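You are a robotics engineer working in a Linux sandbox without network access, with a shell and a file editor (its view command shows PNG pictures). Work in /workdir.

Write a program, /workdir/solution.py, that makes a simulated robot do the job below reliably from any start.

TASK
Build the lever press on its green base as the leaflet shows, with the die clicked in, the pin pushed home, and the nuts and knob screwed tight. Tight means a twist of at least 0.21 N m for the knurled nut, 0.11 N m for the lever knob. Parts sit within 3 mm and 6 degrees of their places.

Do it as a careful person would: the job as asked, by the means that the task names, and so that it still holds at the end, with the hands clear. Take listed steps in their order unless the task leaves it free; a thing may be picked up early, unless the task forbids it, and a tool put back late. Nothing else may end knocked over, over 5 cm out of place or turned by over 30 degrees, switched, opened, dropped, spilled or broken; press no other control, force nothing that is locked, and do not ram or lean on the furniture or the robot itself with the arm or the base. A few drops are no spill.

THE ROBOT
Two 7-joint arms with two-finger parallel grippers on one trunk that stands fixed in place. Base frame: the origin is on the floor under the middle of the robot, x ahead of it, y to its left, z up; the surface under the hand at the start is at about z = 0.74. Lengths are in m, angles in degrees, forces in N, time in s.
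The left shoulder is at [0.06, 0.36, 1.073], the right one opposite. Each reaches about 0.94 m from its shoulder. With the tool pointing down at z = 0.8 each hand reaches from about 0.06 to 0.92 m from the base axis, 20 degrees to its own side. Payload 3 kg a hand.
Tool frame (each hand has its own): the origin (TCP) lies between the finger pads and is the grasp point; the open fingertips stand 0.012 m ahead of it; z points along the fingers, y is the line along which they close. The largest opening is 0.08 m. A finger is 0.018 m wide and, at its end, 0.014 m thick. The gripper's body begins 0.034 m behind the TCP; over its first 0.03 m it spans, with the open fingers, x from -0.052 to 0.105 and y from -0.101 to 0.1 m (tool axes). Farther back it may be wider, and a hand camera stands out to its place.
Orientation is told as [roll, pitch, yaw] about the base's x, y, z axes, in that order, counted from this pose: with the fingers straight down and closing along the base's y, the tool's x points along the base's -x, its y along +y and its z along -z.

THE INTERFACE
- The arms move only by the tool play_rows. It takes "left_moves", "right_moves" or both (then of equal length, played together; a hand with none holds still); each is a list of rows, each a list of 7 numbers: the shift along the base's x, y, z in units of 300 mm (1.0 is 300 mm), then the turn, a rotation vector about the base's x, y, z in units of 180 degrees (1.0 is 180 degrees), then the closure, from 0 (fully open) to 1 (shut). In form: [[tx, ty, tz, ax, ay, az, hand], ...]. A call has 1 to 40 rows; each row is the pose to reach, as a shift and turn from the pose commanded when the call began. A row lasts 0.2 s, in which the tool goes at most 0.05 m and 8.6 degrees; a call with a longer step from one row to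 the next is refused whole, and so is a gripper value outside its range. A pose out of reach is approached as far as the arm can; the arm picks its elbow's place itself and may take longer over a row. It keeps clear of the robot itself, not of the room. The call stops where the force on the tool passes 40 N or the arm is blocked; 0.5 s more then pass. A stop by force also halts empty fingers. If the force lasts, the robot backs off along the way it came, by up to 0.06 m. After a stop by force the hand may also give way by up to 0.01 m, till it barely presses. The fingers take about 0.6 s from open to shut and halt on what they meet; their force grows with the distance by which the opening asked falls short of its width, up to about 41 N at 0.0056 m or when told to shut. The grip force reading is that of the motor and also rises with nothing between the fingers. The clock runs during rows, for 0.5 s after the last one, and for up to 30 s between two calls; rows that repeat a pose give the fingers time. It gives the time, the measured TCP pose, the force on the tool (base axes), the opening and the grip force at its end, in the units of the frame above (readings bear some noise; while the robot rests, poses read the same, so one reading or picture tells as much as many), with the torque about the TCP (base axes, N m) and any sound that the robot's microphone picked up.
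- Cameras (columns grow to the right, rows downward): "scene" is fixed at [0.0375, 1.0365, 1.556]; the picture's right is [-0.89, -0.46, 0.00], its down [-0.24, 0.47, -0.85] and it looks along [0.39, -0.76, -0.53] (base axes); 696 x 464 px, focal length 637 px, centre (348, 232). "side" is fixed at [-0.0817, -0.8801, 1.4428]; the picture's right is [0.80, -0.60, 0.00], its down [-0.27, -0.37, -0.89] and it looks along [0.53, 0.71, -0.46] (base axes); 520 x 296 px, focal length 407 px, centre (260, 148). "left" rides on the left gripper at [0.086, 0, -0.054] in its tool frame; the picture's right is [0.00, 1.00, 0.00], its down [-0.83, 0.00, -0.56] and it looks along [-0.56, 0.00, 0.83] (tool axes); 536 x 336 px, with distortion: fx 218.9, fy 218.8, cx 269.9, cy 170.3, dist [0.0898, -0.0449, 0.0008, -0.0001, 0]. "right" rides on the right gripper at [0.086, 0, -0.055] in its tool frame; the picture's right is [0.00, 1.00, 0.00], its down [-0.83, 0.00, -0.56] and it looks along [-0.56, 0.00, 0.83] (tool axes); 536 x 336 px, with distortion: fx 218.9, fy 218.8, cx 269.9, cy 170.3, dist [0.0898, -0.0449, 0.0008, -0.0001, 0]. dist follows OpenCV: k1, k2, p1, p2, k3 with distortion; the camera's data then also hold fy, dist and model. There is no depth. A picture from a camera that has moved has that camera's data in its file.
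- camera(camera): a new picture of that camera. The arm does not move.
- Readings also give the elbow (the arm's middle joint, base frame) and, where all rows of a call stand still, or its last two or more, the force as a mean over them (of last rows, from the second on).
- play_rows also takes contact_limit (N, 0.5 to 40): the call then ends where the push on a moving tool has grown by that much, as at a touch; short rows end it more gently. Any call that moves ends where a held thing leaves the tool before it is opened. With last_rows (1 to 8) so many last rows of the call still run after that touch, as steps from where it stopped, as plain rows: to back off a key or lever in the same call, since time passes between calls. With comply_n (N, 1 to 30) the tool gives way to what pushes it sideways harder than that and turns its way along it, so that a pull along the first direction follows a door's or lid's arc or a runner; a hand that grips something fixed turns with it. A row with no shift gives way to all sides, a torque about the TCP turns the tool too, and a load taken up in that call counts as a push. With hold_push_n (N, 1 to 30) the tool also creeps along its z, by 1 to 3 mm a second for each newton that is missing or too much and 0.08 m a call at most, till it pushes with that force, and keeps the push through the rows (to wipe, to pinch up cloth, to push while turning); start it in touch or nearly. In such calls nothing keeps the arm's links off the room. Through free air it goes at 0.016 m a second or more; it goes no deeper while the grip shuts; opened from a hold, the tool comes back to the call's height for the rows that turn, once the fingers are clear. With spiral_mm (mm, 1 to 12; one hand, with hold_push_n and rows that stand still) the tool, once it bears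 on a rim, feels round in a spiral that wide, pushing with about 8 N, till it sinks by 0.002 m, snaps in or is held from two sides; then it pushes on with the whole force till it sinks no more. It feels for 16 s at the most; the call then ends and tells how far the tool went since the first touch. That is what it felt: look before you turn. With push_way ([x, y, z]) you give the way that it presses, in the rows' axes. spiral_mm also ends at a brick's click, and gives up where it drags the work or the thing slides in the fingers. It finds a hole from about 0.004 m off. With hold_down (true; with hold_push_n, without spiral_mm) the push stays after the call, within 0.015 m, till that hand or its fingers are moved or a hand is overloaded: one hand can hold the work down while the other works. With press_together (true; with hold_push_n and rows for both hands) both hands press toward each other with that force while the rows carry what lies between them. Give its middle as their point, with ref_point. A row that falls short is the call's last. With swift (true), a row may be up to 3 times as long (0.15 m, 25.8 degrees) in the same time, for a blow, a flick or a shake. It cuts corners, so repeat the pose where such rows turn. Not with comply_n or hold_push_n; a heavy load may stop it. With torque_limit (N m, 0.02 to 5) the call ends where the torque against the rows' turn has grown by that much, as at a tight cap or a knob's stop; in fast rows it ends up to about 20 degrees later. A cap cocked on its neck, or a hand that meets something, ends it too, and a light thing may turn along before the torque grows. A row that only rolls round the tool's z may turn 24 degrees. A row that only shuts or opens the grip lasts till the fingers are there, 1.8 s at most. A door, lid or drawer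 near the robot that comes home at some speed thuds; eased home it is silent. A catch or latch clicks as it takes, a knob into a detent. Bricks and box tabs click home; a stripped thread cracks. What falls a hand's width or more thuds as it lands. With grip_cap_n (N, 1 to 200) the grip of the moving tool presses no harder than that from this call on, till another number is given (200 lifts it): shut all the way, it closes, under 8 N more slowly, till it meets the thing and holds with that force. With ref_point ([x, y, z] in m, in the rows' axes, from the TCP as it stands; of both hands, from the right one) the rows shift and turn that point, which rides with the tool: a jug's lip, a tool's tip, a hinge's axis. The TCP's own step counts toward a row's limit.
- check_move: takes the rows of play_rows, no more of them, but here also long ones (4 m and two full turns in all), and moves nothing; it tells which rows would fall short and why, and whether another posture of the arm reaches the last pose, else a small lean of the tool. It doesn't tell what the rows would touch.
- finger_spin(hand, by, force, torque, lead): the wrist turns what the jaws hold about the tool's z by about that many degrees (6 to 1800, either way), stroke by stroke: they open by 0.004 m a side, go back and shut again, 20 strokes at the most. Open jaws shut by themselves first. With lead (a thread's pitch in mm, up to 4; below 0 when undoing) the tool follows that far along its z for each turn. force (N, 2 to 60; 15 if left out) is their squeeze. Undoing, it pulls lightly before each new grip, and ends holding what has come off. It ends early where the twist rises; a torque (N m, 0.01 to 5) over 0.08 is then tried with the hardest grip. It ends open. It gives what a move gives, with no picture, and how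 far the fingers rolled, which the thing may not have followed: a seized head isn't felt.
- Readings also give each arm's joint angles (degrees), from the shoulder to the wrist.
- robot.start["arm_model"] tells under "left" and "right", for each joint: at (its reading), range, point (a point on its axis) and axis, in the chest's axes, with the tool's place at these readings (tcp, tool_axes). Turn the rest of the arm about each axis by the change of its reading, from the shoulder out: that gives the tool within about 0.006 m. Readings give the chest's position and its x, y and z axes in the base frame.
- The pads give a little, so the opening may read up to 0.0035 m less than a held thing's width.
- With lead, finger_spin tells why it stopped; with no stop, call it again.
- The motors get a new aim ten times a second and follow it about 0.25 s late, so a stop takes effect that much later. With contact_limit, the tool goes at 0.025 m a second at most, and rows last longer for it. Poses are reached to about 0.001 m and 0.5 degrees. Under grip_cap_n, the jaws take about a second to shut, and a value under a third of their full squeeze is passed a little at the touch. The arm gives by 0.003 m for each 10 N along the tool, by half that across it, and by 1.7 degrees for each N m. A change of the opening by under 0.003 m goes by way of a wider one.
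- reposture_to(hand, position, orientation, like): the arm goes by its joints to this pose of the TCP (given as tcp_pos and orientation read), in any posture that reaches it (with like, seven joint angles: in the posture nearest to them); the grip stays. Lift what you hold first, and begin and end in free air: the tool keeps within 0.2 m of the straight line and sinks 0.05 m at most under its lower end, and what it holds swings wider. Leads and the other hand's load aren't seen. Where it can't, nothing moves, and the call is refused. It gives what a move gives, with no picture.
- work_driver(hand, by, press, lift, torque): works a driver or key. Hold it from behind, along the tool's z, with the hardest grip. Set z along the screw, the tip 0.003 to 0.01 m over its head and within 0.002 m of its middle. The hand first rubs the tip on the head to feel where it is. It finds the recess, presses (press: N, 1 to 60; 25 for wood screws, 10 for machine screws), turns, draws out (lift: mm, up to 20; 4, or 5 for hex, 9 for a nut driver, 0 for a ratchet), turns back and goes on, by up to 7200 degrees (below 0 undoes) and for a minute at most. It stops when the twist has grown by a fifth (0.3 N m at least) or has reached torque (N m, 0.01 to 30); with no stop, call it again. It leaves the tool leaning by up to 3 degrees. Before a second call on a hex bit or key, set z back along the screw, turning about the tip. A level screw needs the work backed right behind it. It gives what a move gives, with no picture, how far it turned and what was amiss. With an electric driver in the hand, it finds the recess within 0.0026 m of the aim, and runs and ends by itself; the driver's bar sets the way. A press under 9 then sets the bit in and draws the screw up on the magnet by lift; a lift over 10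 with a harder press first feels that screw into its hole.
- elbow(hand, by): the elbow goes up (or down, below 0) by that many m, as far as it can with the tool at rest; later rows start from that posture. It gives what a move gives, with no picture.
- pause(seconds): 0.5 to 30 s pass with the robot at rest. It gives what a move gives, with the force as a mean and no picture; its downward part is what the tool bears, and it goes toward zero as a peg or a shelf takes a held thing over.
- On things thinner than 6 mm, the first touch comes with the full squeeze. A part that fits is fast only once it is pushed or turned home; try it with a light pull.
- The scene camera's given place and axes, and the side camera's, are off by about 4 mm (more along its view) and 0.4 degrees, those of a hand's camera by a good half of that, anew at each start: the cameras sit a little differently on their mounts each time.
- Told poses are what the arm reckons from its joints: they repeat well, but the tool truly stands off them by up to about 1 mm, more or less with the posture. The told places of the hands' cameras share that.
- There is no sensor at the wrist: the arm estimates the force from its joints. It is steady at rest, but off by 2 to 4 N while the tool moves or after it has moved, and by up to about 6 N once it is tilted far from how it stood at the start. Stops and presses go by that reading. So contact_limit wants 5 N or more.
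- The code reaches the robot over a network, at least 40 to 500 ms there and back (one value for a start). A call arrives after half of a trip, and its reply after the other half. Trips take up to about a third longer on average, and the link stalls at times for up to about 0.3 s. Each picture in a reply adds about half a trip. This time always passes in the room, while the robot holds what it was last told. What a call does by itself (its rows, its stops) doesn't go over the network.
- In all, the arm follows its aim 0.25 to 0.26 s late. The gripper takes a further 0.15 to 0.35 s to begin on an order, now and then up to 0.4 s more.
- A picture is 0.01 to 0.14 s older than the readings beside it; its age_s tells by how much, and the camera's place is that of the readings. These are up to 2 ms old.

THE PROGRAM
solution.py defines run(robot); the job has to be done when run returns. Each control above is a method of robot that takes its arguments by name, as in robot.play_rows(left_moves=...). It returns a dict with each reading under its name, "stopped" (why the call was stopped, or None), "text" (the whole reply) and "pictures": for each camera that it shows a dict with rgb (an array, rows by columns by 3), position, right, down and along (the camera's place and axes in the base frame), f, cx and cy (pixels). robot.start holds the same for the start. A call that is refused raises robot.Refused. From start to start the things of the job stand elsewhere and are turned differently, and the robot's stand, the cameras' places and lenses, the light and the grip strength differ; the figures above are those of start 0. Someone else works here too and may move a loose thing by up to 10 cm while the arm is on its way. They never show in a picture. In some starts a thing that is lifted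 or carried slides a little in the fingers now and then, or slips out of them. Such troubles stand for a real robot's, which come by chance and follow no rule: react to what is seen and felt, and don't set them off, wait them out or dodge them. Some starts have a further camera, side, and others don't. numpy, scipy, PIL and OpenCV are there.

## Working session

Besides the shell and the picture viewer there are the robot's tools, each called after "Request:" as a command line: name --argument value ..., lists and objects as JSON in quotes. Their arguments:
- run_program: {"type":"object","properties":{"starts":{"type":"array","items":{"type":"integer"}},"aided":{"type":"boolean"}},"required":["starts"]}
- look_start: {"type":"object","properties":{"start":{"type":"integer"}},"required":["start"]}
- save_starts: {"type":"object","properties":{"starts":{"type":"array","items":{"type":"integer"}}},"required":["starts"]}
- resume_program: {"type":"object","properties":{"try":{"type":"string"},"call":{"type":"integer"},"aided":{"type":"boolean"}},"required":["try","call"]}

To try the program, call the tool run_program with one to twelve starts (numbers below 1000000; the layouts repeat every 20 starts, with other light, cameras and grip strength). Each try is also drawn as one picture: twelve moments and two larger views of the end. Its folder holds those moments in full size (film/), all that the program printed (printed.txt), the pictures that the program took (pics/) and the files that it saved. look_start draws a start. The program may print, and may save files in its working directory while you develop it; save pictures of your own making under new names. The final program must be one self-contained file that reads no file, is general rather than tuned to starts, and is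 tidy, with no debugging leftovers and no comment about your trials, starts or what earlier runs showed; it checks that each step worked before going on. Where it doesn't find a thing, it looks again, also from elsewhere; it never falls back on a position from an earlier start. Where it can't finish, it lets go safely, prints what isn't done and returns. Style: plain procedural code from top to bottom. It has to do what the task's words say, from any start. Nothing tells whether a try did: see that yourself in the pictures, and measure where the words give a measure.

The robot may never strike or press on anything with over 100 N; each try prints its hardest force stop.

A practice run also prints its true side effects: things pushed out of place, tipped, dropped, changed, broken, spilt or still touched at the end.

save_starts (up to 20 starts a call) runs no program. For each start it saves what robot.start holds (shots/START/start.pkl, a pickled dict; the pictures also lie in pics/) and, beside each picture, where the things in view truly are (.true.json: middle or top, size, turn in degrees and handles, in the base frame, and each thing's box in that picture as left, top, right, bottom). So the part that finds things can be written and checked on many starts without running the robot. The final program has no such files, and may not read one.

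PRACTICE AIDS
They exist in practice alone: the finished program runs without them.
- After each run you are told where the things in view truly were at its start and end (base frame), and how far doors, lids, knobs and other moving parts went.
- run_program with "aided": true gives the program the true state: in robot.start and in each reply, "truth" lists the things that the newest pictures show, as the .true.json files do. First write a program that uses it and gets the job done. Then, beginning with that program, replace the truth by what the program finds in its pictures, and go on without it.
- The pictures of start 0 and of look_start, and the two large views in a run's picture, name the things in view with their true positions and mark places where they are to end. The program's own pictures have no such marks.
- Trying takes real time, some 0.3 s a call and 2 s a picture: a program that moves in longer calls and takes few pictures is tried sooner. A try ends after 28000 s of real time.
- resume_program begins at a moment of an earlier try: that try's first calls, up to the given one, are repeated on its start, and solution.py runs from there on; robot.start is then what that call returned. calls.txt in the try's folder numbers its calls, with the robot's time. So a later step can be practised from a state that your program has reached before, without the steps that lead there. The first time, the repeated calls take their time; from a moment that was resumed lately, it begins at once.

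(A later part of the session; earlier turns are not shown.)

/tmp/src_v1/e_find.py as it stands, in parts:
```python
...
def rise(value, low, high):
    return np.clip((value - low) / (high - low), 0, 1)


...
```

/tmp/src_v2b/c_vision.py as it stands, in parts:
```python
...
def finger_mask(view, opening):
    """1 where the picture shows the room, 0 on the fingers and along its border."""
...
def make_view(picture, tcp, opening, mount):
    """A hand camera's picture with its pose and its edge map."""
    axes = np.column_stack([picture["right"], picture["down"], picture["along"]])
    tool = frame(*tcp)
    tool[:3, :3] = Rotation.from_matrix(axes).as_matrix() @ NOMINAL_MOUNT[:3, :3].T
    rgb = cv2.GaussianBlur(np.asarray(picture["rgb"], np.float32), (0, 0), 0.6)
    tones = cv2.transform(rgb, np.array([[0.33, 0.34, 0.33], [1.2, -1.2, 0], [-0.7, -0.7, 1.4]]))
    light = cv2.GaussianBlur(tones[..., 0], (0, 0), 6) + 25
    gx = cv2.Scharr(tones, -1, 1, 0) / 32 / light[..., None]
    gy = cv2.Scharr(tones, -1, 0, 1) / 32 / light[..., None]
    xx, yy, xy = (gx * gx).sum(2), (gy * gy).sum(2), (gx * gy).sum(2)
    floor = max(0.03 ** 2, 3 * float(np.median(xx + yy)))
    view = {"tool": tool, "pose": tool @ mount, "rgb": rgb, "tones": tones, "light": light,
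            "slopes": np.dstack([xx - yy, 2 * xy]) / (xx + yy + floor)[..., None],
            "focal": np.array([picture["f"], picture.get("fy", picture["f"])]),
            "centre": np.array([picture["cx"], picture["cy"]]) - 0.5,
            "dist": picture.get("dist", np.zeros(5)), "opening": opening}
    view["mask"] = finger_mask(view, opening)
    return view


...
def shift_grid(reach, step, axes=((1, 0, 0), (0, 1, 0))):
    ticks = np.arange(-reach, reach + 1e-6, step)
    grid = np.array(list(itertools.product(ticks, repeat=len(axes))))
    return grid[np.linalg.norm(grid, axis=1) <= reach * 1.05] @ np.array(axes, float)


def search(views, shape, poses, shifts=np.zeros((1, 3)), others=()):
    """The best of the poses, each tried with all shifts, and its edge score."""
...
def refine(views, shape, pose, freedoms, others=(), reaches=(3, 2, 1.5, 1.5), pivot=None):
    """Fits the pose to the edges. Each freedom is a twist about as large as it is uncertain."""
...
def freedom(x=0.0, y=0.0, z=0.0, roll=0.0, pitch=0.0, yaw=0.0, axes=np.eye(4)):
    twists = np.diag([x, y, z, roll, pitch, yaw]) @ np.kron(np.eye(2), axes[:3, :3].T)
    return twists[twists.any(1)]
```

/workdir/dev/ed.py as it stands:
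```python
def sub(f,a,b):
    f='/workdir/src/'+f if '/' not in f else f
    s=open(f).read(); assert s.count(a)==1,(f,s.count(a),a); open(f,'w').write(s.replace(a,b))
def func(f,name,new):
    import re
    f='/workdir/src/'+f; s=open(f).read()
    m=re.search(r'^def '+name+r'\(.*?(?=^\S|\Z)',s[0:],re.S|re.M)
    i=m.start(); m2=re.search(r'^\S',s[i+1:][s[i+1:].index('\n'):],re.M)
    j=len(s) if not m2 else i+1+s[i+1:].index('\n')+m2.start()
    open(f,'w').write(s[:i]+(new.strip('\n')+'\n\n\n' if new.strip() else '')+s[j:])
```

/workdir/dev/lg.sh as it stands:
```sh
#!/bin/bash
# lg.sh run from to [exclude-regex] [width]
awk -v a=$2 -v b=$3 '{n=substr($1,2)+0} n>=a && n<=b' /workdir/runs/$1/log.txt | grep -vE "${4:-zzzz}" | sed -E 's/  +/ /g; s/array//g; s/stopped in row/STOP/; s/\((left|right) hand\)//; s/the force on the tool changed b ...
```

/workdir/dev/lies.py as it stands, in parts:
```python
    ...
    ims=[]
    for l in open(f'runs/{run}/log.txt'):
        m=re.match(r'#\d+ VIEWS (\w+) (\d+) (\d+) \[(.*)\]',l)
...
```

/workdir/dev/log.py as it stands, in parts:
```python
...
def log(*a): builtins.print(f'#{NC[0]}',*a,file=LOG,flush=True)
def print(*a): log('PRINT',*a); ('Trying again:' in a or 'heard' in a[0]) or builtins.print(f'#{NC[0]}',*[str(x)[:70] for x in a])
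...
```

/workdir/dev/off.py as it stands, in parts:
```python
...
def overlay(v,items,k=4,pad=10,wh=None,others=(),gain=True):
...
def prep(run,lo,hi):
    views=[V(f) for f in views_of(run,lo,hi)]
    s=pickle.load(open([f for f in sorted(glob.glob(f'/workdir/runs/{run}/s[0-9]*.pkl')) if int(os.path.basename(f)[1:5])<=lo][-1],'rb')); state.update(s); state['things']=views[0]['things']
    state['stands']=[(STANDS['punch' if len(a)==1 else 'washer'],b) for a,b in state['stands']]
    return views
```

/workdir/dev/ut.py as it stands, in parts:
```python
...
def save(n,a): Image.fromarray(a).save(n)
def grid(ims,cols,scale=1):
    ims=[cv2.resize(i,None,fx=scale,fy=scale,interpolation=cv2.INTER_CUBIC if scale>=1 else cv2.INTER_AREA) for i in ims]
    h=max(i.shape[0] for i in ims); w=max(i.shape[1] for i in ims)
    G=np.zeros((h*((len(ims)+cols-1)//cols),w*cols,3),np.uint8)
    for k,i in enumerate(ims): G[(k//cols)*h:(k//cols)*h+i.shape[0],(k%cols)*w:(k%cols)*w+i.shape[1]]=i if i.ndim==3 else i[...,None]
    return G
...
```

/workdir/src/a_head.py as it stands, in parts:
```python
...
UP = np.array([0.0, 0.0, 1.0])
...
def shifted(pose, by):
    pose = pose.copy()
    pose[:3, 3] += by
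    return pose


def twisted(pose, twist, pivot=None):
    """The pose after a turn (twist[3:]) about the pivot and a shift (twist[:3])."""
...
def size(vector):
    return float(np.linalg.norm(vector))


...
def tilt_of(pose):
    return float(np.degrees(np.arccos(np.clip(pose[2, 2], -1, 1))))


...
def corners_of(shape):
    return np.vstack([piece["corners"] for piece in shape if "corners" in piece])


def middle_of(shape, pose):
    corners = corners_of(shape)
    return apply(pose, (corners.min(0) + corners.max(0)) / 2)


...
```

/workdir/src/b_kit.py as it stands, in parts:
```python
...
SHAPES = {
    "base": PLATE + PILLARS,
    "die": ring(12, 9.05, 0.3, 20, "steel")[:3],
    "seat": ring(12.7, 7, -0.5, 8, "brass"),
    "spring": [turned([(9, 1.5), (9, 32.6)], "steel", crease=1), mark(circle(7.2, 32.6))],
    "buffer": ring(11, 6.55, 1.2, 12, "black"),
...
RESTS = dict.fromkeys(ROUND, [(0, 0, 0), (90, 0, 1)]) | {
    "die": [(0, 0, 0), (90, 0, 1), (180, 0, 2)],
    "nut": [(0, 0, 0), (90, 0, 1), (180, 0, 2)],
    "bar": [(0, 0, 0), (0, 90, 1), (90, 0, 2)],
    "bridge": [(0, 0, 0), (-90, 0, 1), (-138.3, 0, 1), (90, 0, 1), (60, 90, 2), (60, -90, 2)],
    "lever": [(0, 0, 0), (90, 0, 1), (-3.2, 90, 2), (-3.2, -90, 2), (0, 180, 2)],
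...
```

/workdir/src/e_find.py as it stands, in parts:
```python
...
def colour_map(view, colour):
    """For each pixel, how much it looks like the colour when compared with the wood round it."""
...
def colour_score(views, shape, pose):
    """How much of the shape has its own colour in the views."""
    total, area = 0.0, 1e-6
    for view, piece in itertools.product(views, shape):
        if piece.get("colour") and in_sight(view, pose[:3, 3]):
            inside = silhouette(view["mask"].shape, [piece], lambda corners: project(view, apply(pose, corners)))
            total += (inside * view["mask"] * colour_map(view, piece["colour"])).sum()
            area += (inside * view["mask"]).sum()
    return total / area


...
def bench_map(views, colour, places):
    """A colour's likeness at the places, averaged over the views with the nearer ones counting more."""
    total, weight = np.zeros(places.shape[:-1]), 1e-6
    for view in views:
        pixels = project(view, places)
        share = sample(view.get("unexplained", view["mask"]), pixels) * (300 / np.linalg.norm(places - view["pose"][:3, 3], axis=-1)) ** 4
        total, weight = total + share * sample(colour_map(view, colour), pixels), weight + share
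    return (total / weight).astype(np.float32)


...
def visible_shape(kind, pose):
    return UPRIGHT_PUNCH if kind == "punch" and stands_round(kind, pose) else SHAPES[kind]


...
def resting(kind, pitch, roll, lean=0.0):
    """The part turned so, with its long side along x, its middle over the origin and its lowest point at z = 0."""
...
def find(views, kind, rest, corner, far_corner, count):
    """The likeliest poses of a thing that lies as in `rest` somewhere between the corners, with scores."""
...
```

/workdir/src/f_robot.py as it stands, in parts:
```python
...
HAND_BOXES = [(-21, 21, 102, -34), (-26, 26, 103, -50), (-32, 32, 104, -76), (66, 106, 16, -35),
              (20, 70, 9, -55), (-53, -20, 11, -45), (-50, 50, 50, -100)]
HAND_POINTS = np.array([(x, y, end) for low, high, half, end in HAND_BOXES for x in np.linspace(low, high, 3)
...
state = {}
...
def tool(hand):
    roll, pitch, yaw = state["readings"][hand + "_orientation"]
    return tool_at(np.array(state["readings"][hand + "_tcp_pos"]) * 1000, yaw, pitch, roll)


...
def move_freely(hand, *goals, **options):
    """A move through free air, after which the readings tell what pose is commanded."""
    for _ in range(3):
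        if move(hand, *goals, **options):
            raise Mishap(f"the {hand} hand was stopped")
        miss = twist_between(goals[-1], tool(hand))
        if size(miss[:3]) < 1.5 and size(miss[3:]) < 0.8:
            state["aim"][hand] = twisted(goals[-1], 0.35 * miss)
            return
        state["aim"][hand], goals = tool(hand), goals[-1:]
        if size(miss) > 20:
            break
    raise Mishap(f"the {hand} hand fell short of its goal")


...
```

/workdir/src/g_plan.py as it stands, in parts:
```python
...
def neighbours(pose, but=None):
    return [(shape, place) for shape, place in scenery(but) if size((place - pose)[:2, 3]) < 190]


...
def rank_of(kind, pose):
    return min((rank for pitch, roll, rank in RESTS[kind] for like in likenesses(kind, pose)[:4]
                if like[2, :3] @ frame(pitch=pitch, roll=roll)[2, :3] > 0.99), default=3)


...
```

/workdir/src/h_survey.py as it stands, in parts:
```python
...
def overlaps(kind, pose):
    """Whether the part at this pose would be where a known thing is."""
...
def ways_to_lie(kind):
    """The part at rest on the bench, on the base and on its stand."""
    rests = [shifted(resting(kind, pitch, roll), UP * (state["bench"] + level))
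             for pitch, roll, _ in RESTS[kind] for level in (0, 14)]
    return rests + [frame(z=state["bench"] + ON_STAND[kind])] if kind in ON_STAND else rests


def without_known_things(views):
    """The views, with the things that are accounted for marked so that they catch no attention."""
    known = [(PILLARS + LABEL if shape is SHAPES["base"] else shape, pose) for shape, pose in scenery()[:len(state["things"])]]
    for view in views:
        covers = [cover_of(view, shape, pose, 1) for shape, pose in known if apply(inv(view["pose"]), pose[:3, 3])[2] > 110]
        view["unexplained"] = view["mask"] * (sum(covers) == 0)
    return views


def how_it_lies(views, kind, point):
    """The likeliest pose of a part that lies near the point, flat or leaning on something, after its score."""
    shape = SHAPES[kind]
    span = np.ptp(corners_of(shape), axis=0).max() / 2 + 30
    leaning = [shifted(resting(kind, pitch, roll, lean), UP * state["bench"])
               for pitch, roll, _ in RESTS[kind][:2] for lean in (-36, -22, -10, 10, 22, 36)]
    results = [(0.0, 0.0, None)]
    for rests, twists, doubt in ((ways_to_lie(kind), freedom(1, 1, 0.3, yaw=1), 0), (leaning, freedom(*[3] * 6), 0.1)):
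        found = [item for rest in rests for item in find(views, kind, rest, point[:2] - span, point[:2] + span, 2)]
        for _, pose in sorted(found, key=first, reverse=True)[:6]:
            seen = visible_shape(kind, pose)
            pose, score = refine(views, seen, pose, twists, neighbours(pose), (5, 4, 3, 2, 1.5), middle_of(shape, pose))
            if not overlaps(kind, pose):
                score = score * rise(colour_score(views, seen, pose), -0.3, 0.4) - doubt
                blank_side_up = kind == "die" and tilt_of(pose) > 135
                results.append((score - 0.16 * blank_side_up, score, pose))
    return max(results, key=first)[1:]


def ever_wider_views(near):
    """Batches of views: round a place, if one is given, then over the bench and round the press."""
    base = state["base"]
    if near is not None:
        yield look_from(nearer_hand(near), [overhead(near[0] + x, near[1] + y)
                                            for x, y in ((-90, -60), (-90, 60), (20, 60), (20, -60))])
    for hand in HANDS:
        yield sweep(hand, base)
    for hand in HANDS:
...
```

View /workdir/v/a.png

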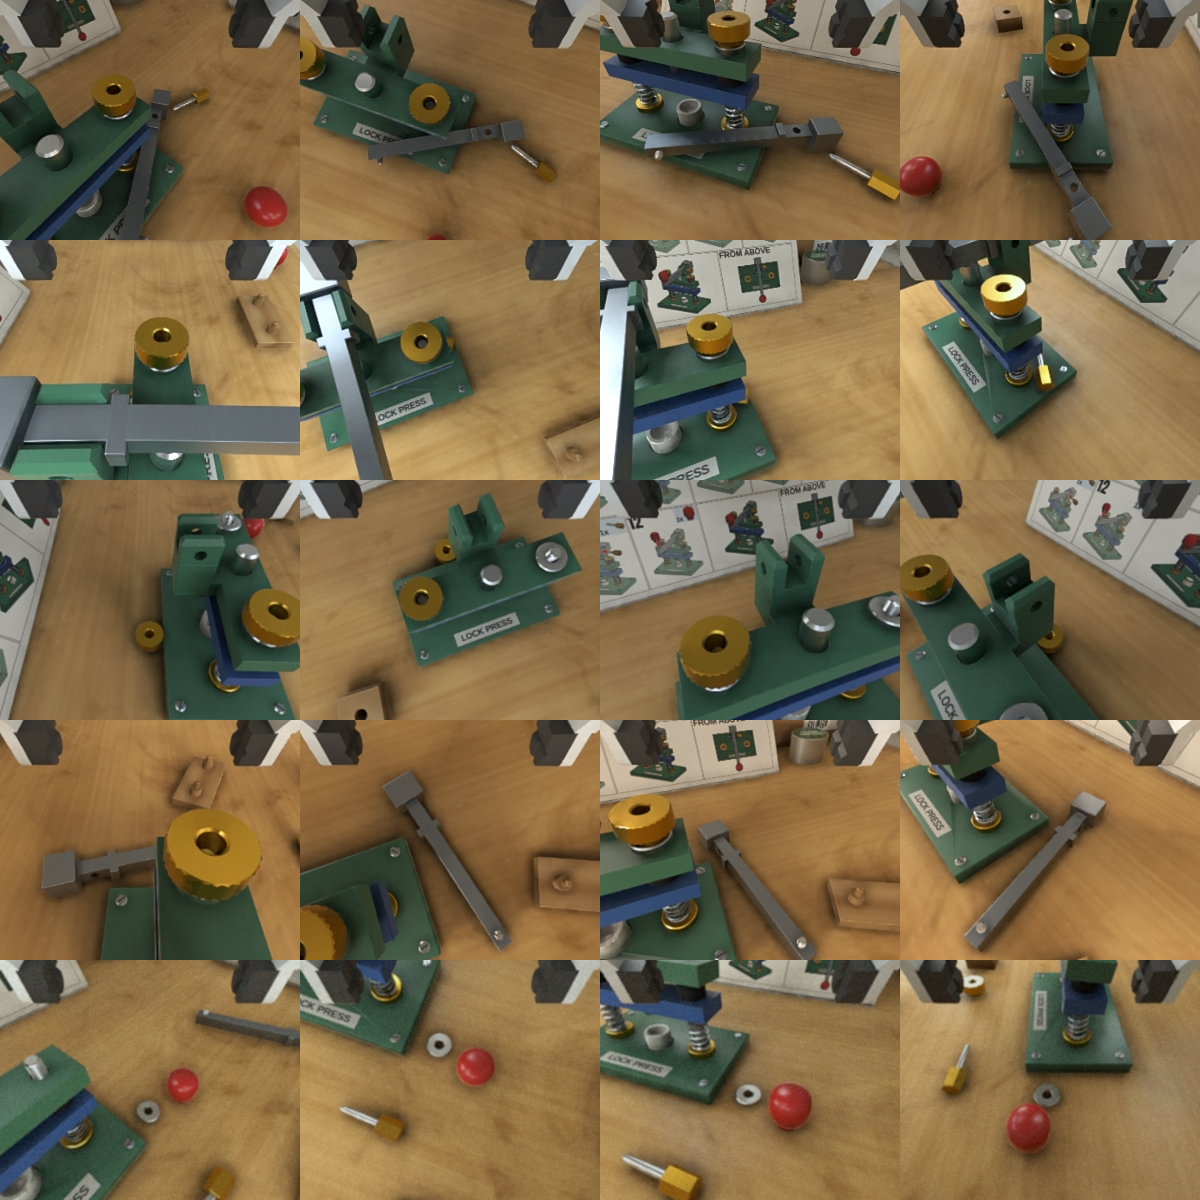

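```bash
cd /workdir && dev/lg.sh 022_start72 557 570 | cut -c1-200; cat > /tmp/t2.py <<'E'
exec(open('/workdir/dev/off.py').read())
views=prep('022_start61',939,951); B=state['base'][:3,3]; kind='lever'; shape=SHAPES[kind]
point=B+(-14,-64,23); span=111; ims=[]
views=without_known_things(views)
for rest in ways_to_lie(kind)[4:]:
    for s,p in find(views,kind,rest,point[:2]-span,point[:2]+span,1):
        q,sc=refine(views,shape,p,freedom(*[3]*6),neighbours(p),(5,4,3,2,1.5),middle_of(shape,p))
        print(rest[2].round(1),'%.2f'%s,(middle_of(shape,p)-B).round(),p[:3,0].round(2),'%.2f'%sc,(middle_of(shape,q)-B).round(),q[2,:3].round(2),overlaps(kind,q))
        ims.append(overlay(views[-1],[(shape,q)],k=2,wh=(140,190)))
save('v/a.png',grid(ims,6))
E
python /tmp/t2.py
```

```text
#557 PLAN washer right final cost 11.8 pick [-28.2 -106.1 13.5 92 180 ] put [-0.1 -48 111 49.9 180 ] gripcost 0.0 0.6 s [4 43 28 94 -20 45 -51.]
#561 play r 2 {} t 950.0 [-25.7 -102.9 49.3] [-2.3, -2.7, 92.8] F [-1.8, -0.8, 2.9] Mz -0.02 w 34.8 0.1 STOP 2 : the force on the tool passed its limit at 47 N (the readings are from [8.0, 51.0, 25.0,
#561 PRINT Trying again: the right hand was stopped
#562 play r 2 {'cl': 20} t 952.4 [-27.4 -105.7 87.6] [-1.5, -1.6, 92.5] F [-0.3, -0.5, -1.5] Mz -0.13 w 34.8 0.1
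#565 PLAN washer left final cost 14.6 pick [-28.3 -106.3 14.4 -80 174 ] put [-0.1 -48 111 -76.1 174 ] gripcost 0.0 44.0 s [-17 -8 -7 128 -1 60 -43.]
#570 play l 2 {'cl': 8} t 997.4 [-27.5 -107 14.3] [-0.1, 5.6, -80.1] F [-0.9, -0.6, 0.0] Mz 0.07 w 34.5 0.0
[  0.1   1.    0.  750.3] 0.47 [-15. -67.  11.] [ 0.49 -0.87  0.06] 0.52 [-16. -66.  15.] [-0.    1.   -0.06] False
[  0.1   1.    0.  764.3] 0.42 [-22. -46.  25.] [-0.5   0.87  0.06] 0.46 [-21. -45.  23.] [0.08 0.99 0.09] False
[  0.1  -1.    0.  750.3] 0.37 [-10. -64.  11.] [ 0.49 -0.87  0.06] 0.40 [-10. -65.  12.] [ 0.06 -1.   -0.06] True
[  0.1  -1.    0.  764.3] 0.41 [-27. -49.  25.] [-0.5   0.87  0.06] 0.45 [-26. -48.  23.] [ 0.08 -0.99 -0.09] False
[  0.    0.   -1.  759.7] 0.34 [-12. -67.  10.] [ 0.51 -0.86  0.  ] 0.39 [-12. -66.  11.] [ 0.09  0.03 -1.  ] True
[  0.    0.   -1.  773.7] 0.42 [-14. -66.  24.] [ 0.5  -0.87  0.  ] 0.48 [-14. -65.  22.] [-0.04 -0.01 -1.  ] False
```

View /workdir/v/a.png

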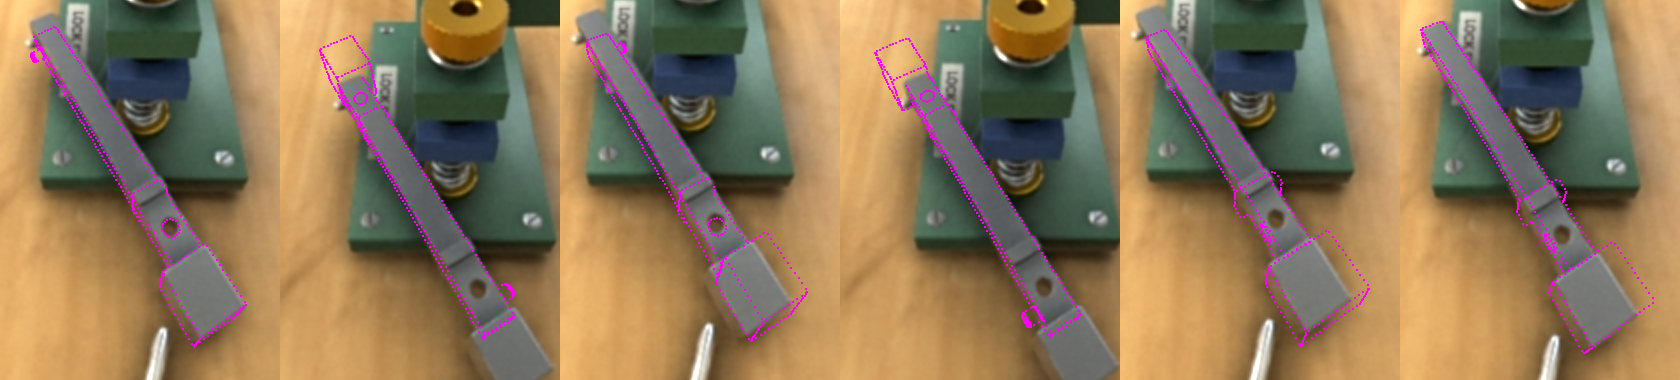

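```bash
cd /workdir && cp -r src /tmp/src_v3 && python - <<'E'
exec(open('/workdir/dev/ed.py').read())
sub('f_robot.py','(-53, -20, 11, -45)','(-53, -20, 16, -45)')
sub('f_robot.py','''        state["aim"][hand], goals = tool(hand), goals[-1:]
''','''        state["aim"][hand], goals, options = tool(hand), goals[-1:], {"contact_limit": 12}
''')
func('h_survey.py','how_it_lies','''
def how_it_lies(views, kind, point):
    """The likeliest pose of a part that lies near the point, flat or leaning on something, after its score."""
    shape = SHAPES[kind]
    span = np.ptp(corners_of(shape), axis=0).max() / 2 + 30

    def candidates(rests):
        found = [item for rest in rests for item in find(views, kind, rest, point[:2] - span, point[:2] + span, 2)]
        return [pose for _, pose in sorted(found, key=first, reverse=True)[:6]]

    flat = candidates(ways_to_lie(kind))
    leaning = candidates([shifted(resting(kind, pitch, roll, lean), UP * state["bench"])
                          for pitch, roll, _ in RESTS[kind][:2] for lean in (-36, -22, -10, 10, 22, 36)])
    results = [(0.0, 0.0, None)]
    for poses, twists, doubt in ((flat, freedom(1, 1, 0.3, yaw=1), 0), (flat + leaning, freedom(*[3] * 6), 0.1)):
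        for pose in poses:
            seen, others, middle = visible_shape(kind, pose), neighbours(pose), middle_of(shape, pose)
            if doubt:
                tipped = [twisted(pose, np.r_[0, 0, 0, tip], middle) for tip in shift_grid(6, 4)]
                pose = search(views, seen, [pose, *tipped], shift_grid(9, 1.5, np.eye(3)), others)[0]
            pose, score = refine(views, seen, pose, twists, others, (5, 4, 3, 2, 1.5), middle)
            if not overlaps(kind, pose):
                score = score * rise(colour_score(views, seen, pose), -0.3, 0.4) - doubt
                blank_side_up = kind == "die" and tilt_of(pose) > 135
                results.append((score - 0.16 * blank_side_up, score, pose))
    return max(results, key=first)[1:]
''')
sub('e_find.py','''            total += (inside * view["mask"] * colour_map(view, piece["colour"])).sum()
            area += (inside * view["mask"]).sum()''','''            total += (inside * view["unexplained"] * colour_map(view, piece["colour"])).sum()
            area += (inside * view["unexplained"]).sum()''')
sub('e_find.py','view.get("unexplained", view["mask"])','view["unexplained"]')
sub('c_vision.py','view["mask"] = finger_mask(view, opening)','view["mask"] = view["unexplained"] = finger_mask(view, opening)')
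sub('h_survey.py','shift_grid(6, 4)]','shift_grid(4, 4)]')
sub('h_survey.py','[pose, *tipped]','tipped')
E
cat > dev/lies2.py <<'E'
exec(open('/workdir/dev/off.py').read())
# lies2.py run:call ... : redoes how_it_lies for logged LIES lines
import re
ims=[]
for a in sys.argv[1:]:
    run,n=a.split(':'); n=int(n); run=run.replace('_','_start')
    l=next(l for l in open(f'runs/{run}/log.txt') if l.startswith(f'#{n} LIES'))
    m=re.match(r'#\d+ LIES (\w+) (\d) views at \[(.*?)\]',l); kind=m[1]
    views=prep(run,n-16,n)[-int(m[2]):]; B=state['base'][:3,3]; t=time.time()
    sc,p=how_it_lies(without_known_things(views),kind,B+np.array(m[3].split(),float))
    if p is None: print(a,kind,None); continue
    mid=middle_of(SHAPES[kind],p)
    T=sorted([x for v in views for x in v['truth'] or [] if x['name'].endswith(kind)],key=lambda x:size(np.array(x['centre'])*1000-mid))[:1]
    print(a,kind,'%.2f'%sc,(mid-B).round(),'tilt',round(tilt_of(p)),'rank',rank_of(kind,p),[((np.array(x['centre'])*1000-mid).round(),x['tilt']) for x in T],'%ds'%(time.time()-t),flush=True)
    ims+=[overlay(views[-1],[(SHAPES[kind],p)],k=1,wh=(160,160))]
save('v/a.png',grid(ims,8))
E
(python dev/lies2.py 022_61:951 022_61:977 022_63:827 022_63:840 022_63:123 022_63:135 022_63:179 > /tmp/a.txt &) ; python dev/lies2.py 022_70:899 022_71:675 022_61:242 022_61:306 022_72:189 022_73:479 022_73:338 022_63:1793; sleep 15; cat /tmp/a.txt
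```

```text
022_70:899 nut 0.75 [-59.  53.  11.] tilt 29 rank 3 [(array([-0.,  0.,  0.]), 28)] 8s
022_71:675 nut 0.76 [63. 10.  8.] tilt 0 rank 0 [(array([-1.,  0.,  0.]), 0)] 8s
022_61:242 spring 0.56 [143.   5.   9.] tilt 90 rank 1 [(array([-1.,  0.,  1.]), 90)] 6s
022_61:306 spring 0.50 [-200.  -28.    9.] tilt 90 rank 1 [(array([0., 0., 0.]), 90)] 6s
022_72:189 spring 0.53 [-83. 178.   9.] tilt 90 rank 1 [(array([-0., -0.,  0.]), 90)] 6s
022_73:479 punch 0.65 [-100.   -8.    7.] tilt 90 rank 1 [(array([-1., -1.,  1.]), 90)] 9s
022_73:338 buffer 0.30 [53. 44. 25.] tilt 90 rank 1 [(array([-53.,   3.,  52.]), 0)] 6s
022_63:1793 pin 0.37 [ -84. -411.    7.] tilt 0 rank 0 [(array([107., 356.,  14.]), 90)] 7s
022_61:951 lever 0.59 [-16. -66.  21.] tilt 94 rank 3 [(array([ 0., -1.,  0.]), 93)] 49s
```

```bash
cd /workdir && wc -l src/*.py && cat /tmp/a.txt | tail -30
```

```text
  151 src/a_head.py
  102 src/b_kit.py
  162 src/c_vision.py
   47 src/d_calib.py
  142 src/e_find.py
  177 src/f_robot.py
  222 src/g_plan.py
  204 src/h_survey.py
  161 src/i_handle.py
  295 src/j_fit.py
 1663 total
022_61:951 lever 0.59 [-16. -66.  21.] tilt 94 rank 3 [(array([ 0., -1.,  0.]), 93)] 49s
022_61:977 lever 0.60 [-16. -66.  21.] tilt 96 rank 3 [(array([-0., -1.,  0.]), 93)] 44s
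022_63:827 pin 0.42 [ 25. -56.  21.] tilt 0 rank 0 [(array([-2.,  1.,  0.]), 90)] 7s
022_63:840 pin 0.58 [ 23. -55.  21.] tilt 0 rank 0 [(array([-0.,  0.,  0.]), 90)] 7s
022_63:123 die 0.39 [193. 176.  12.] tilt 90 rank 1 [(array([-222., -173.,   12.]), 0)] 6s
022_63:135 die 0.41 [193. 176.  12.] tilt 90 rank 1 [(array([-222., -173.,   12.]), 0)] 6s
022_63:179 die 0.77 [-28.   3.  25.] tilt 0 rank 0 [(array([-1., -0., -0.]), 0)] 6s
```

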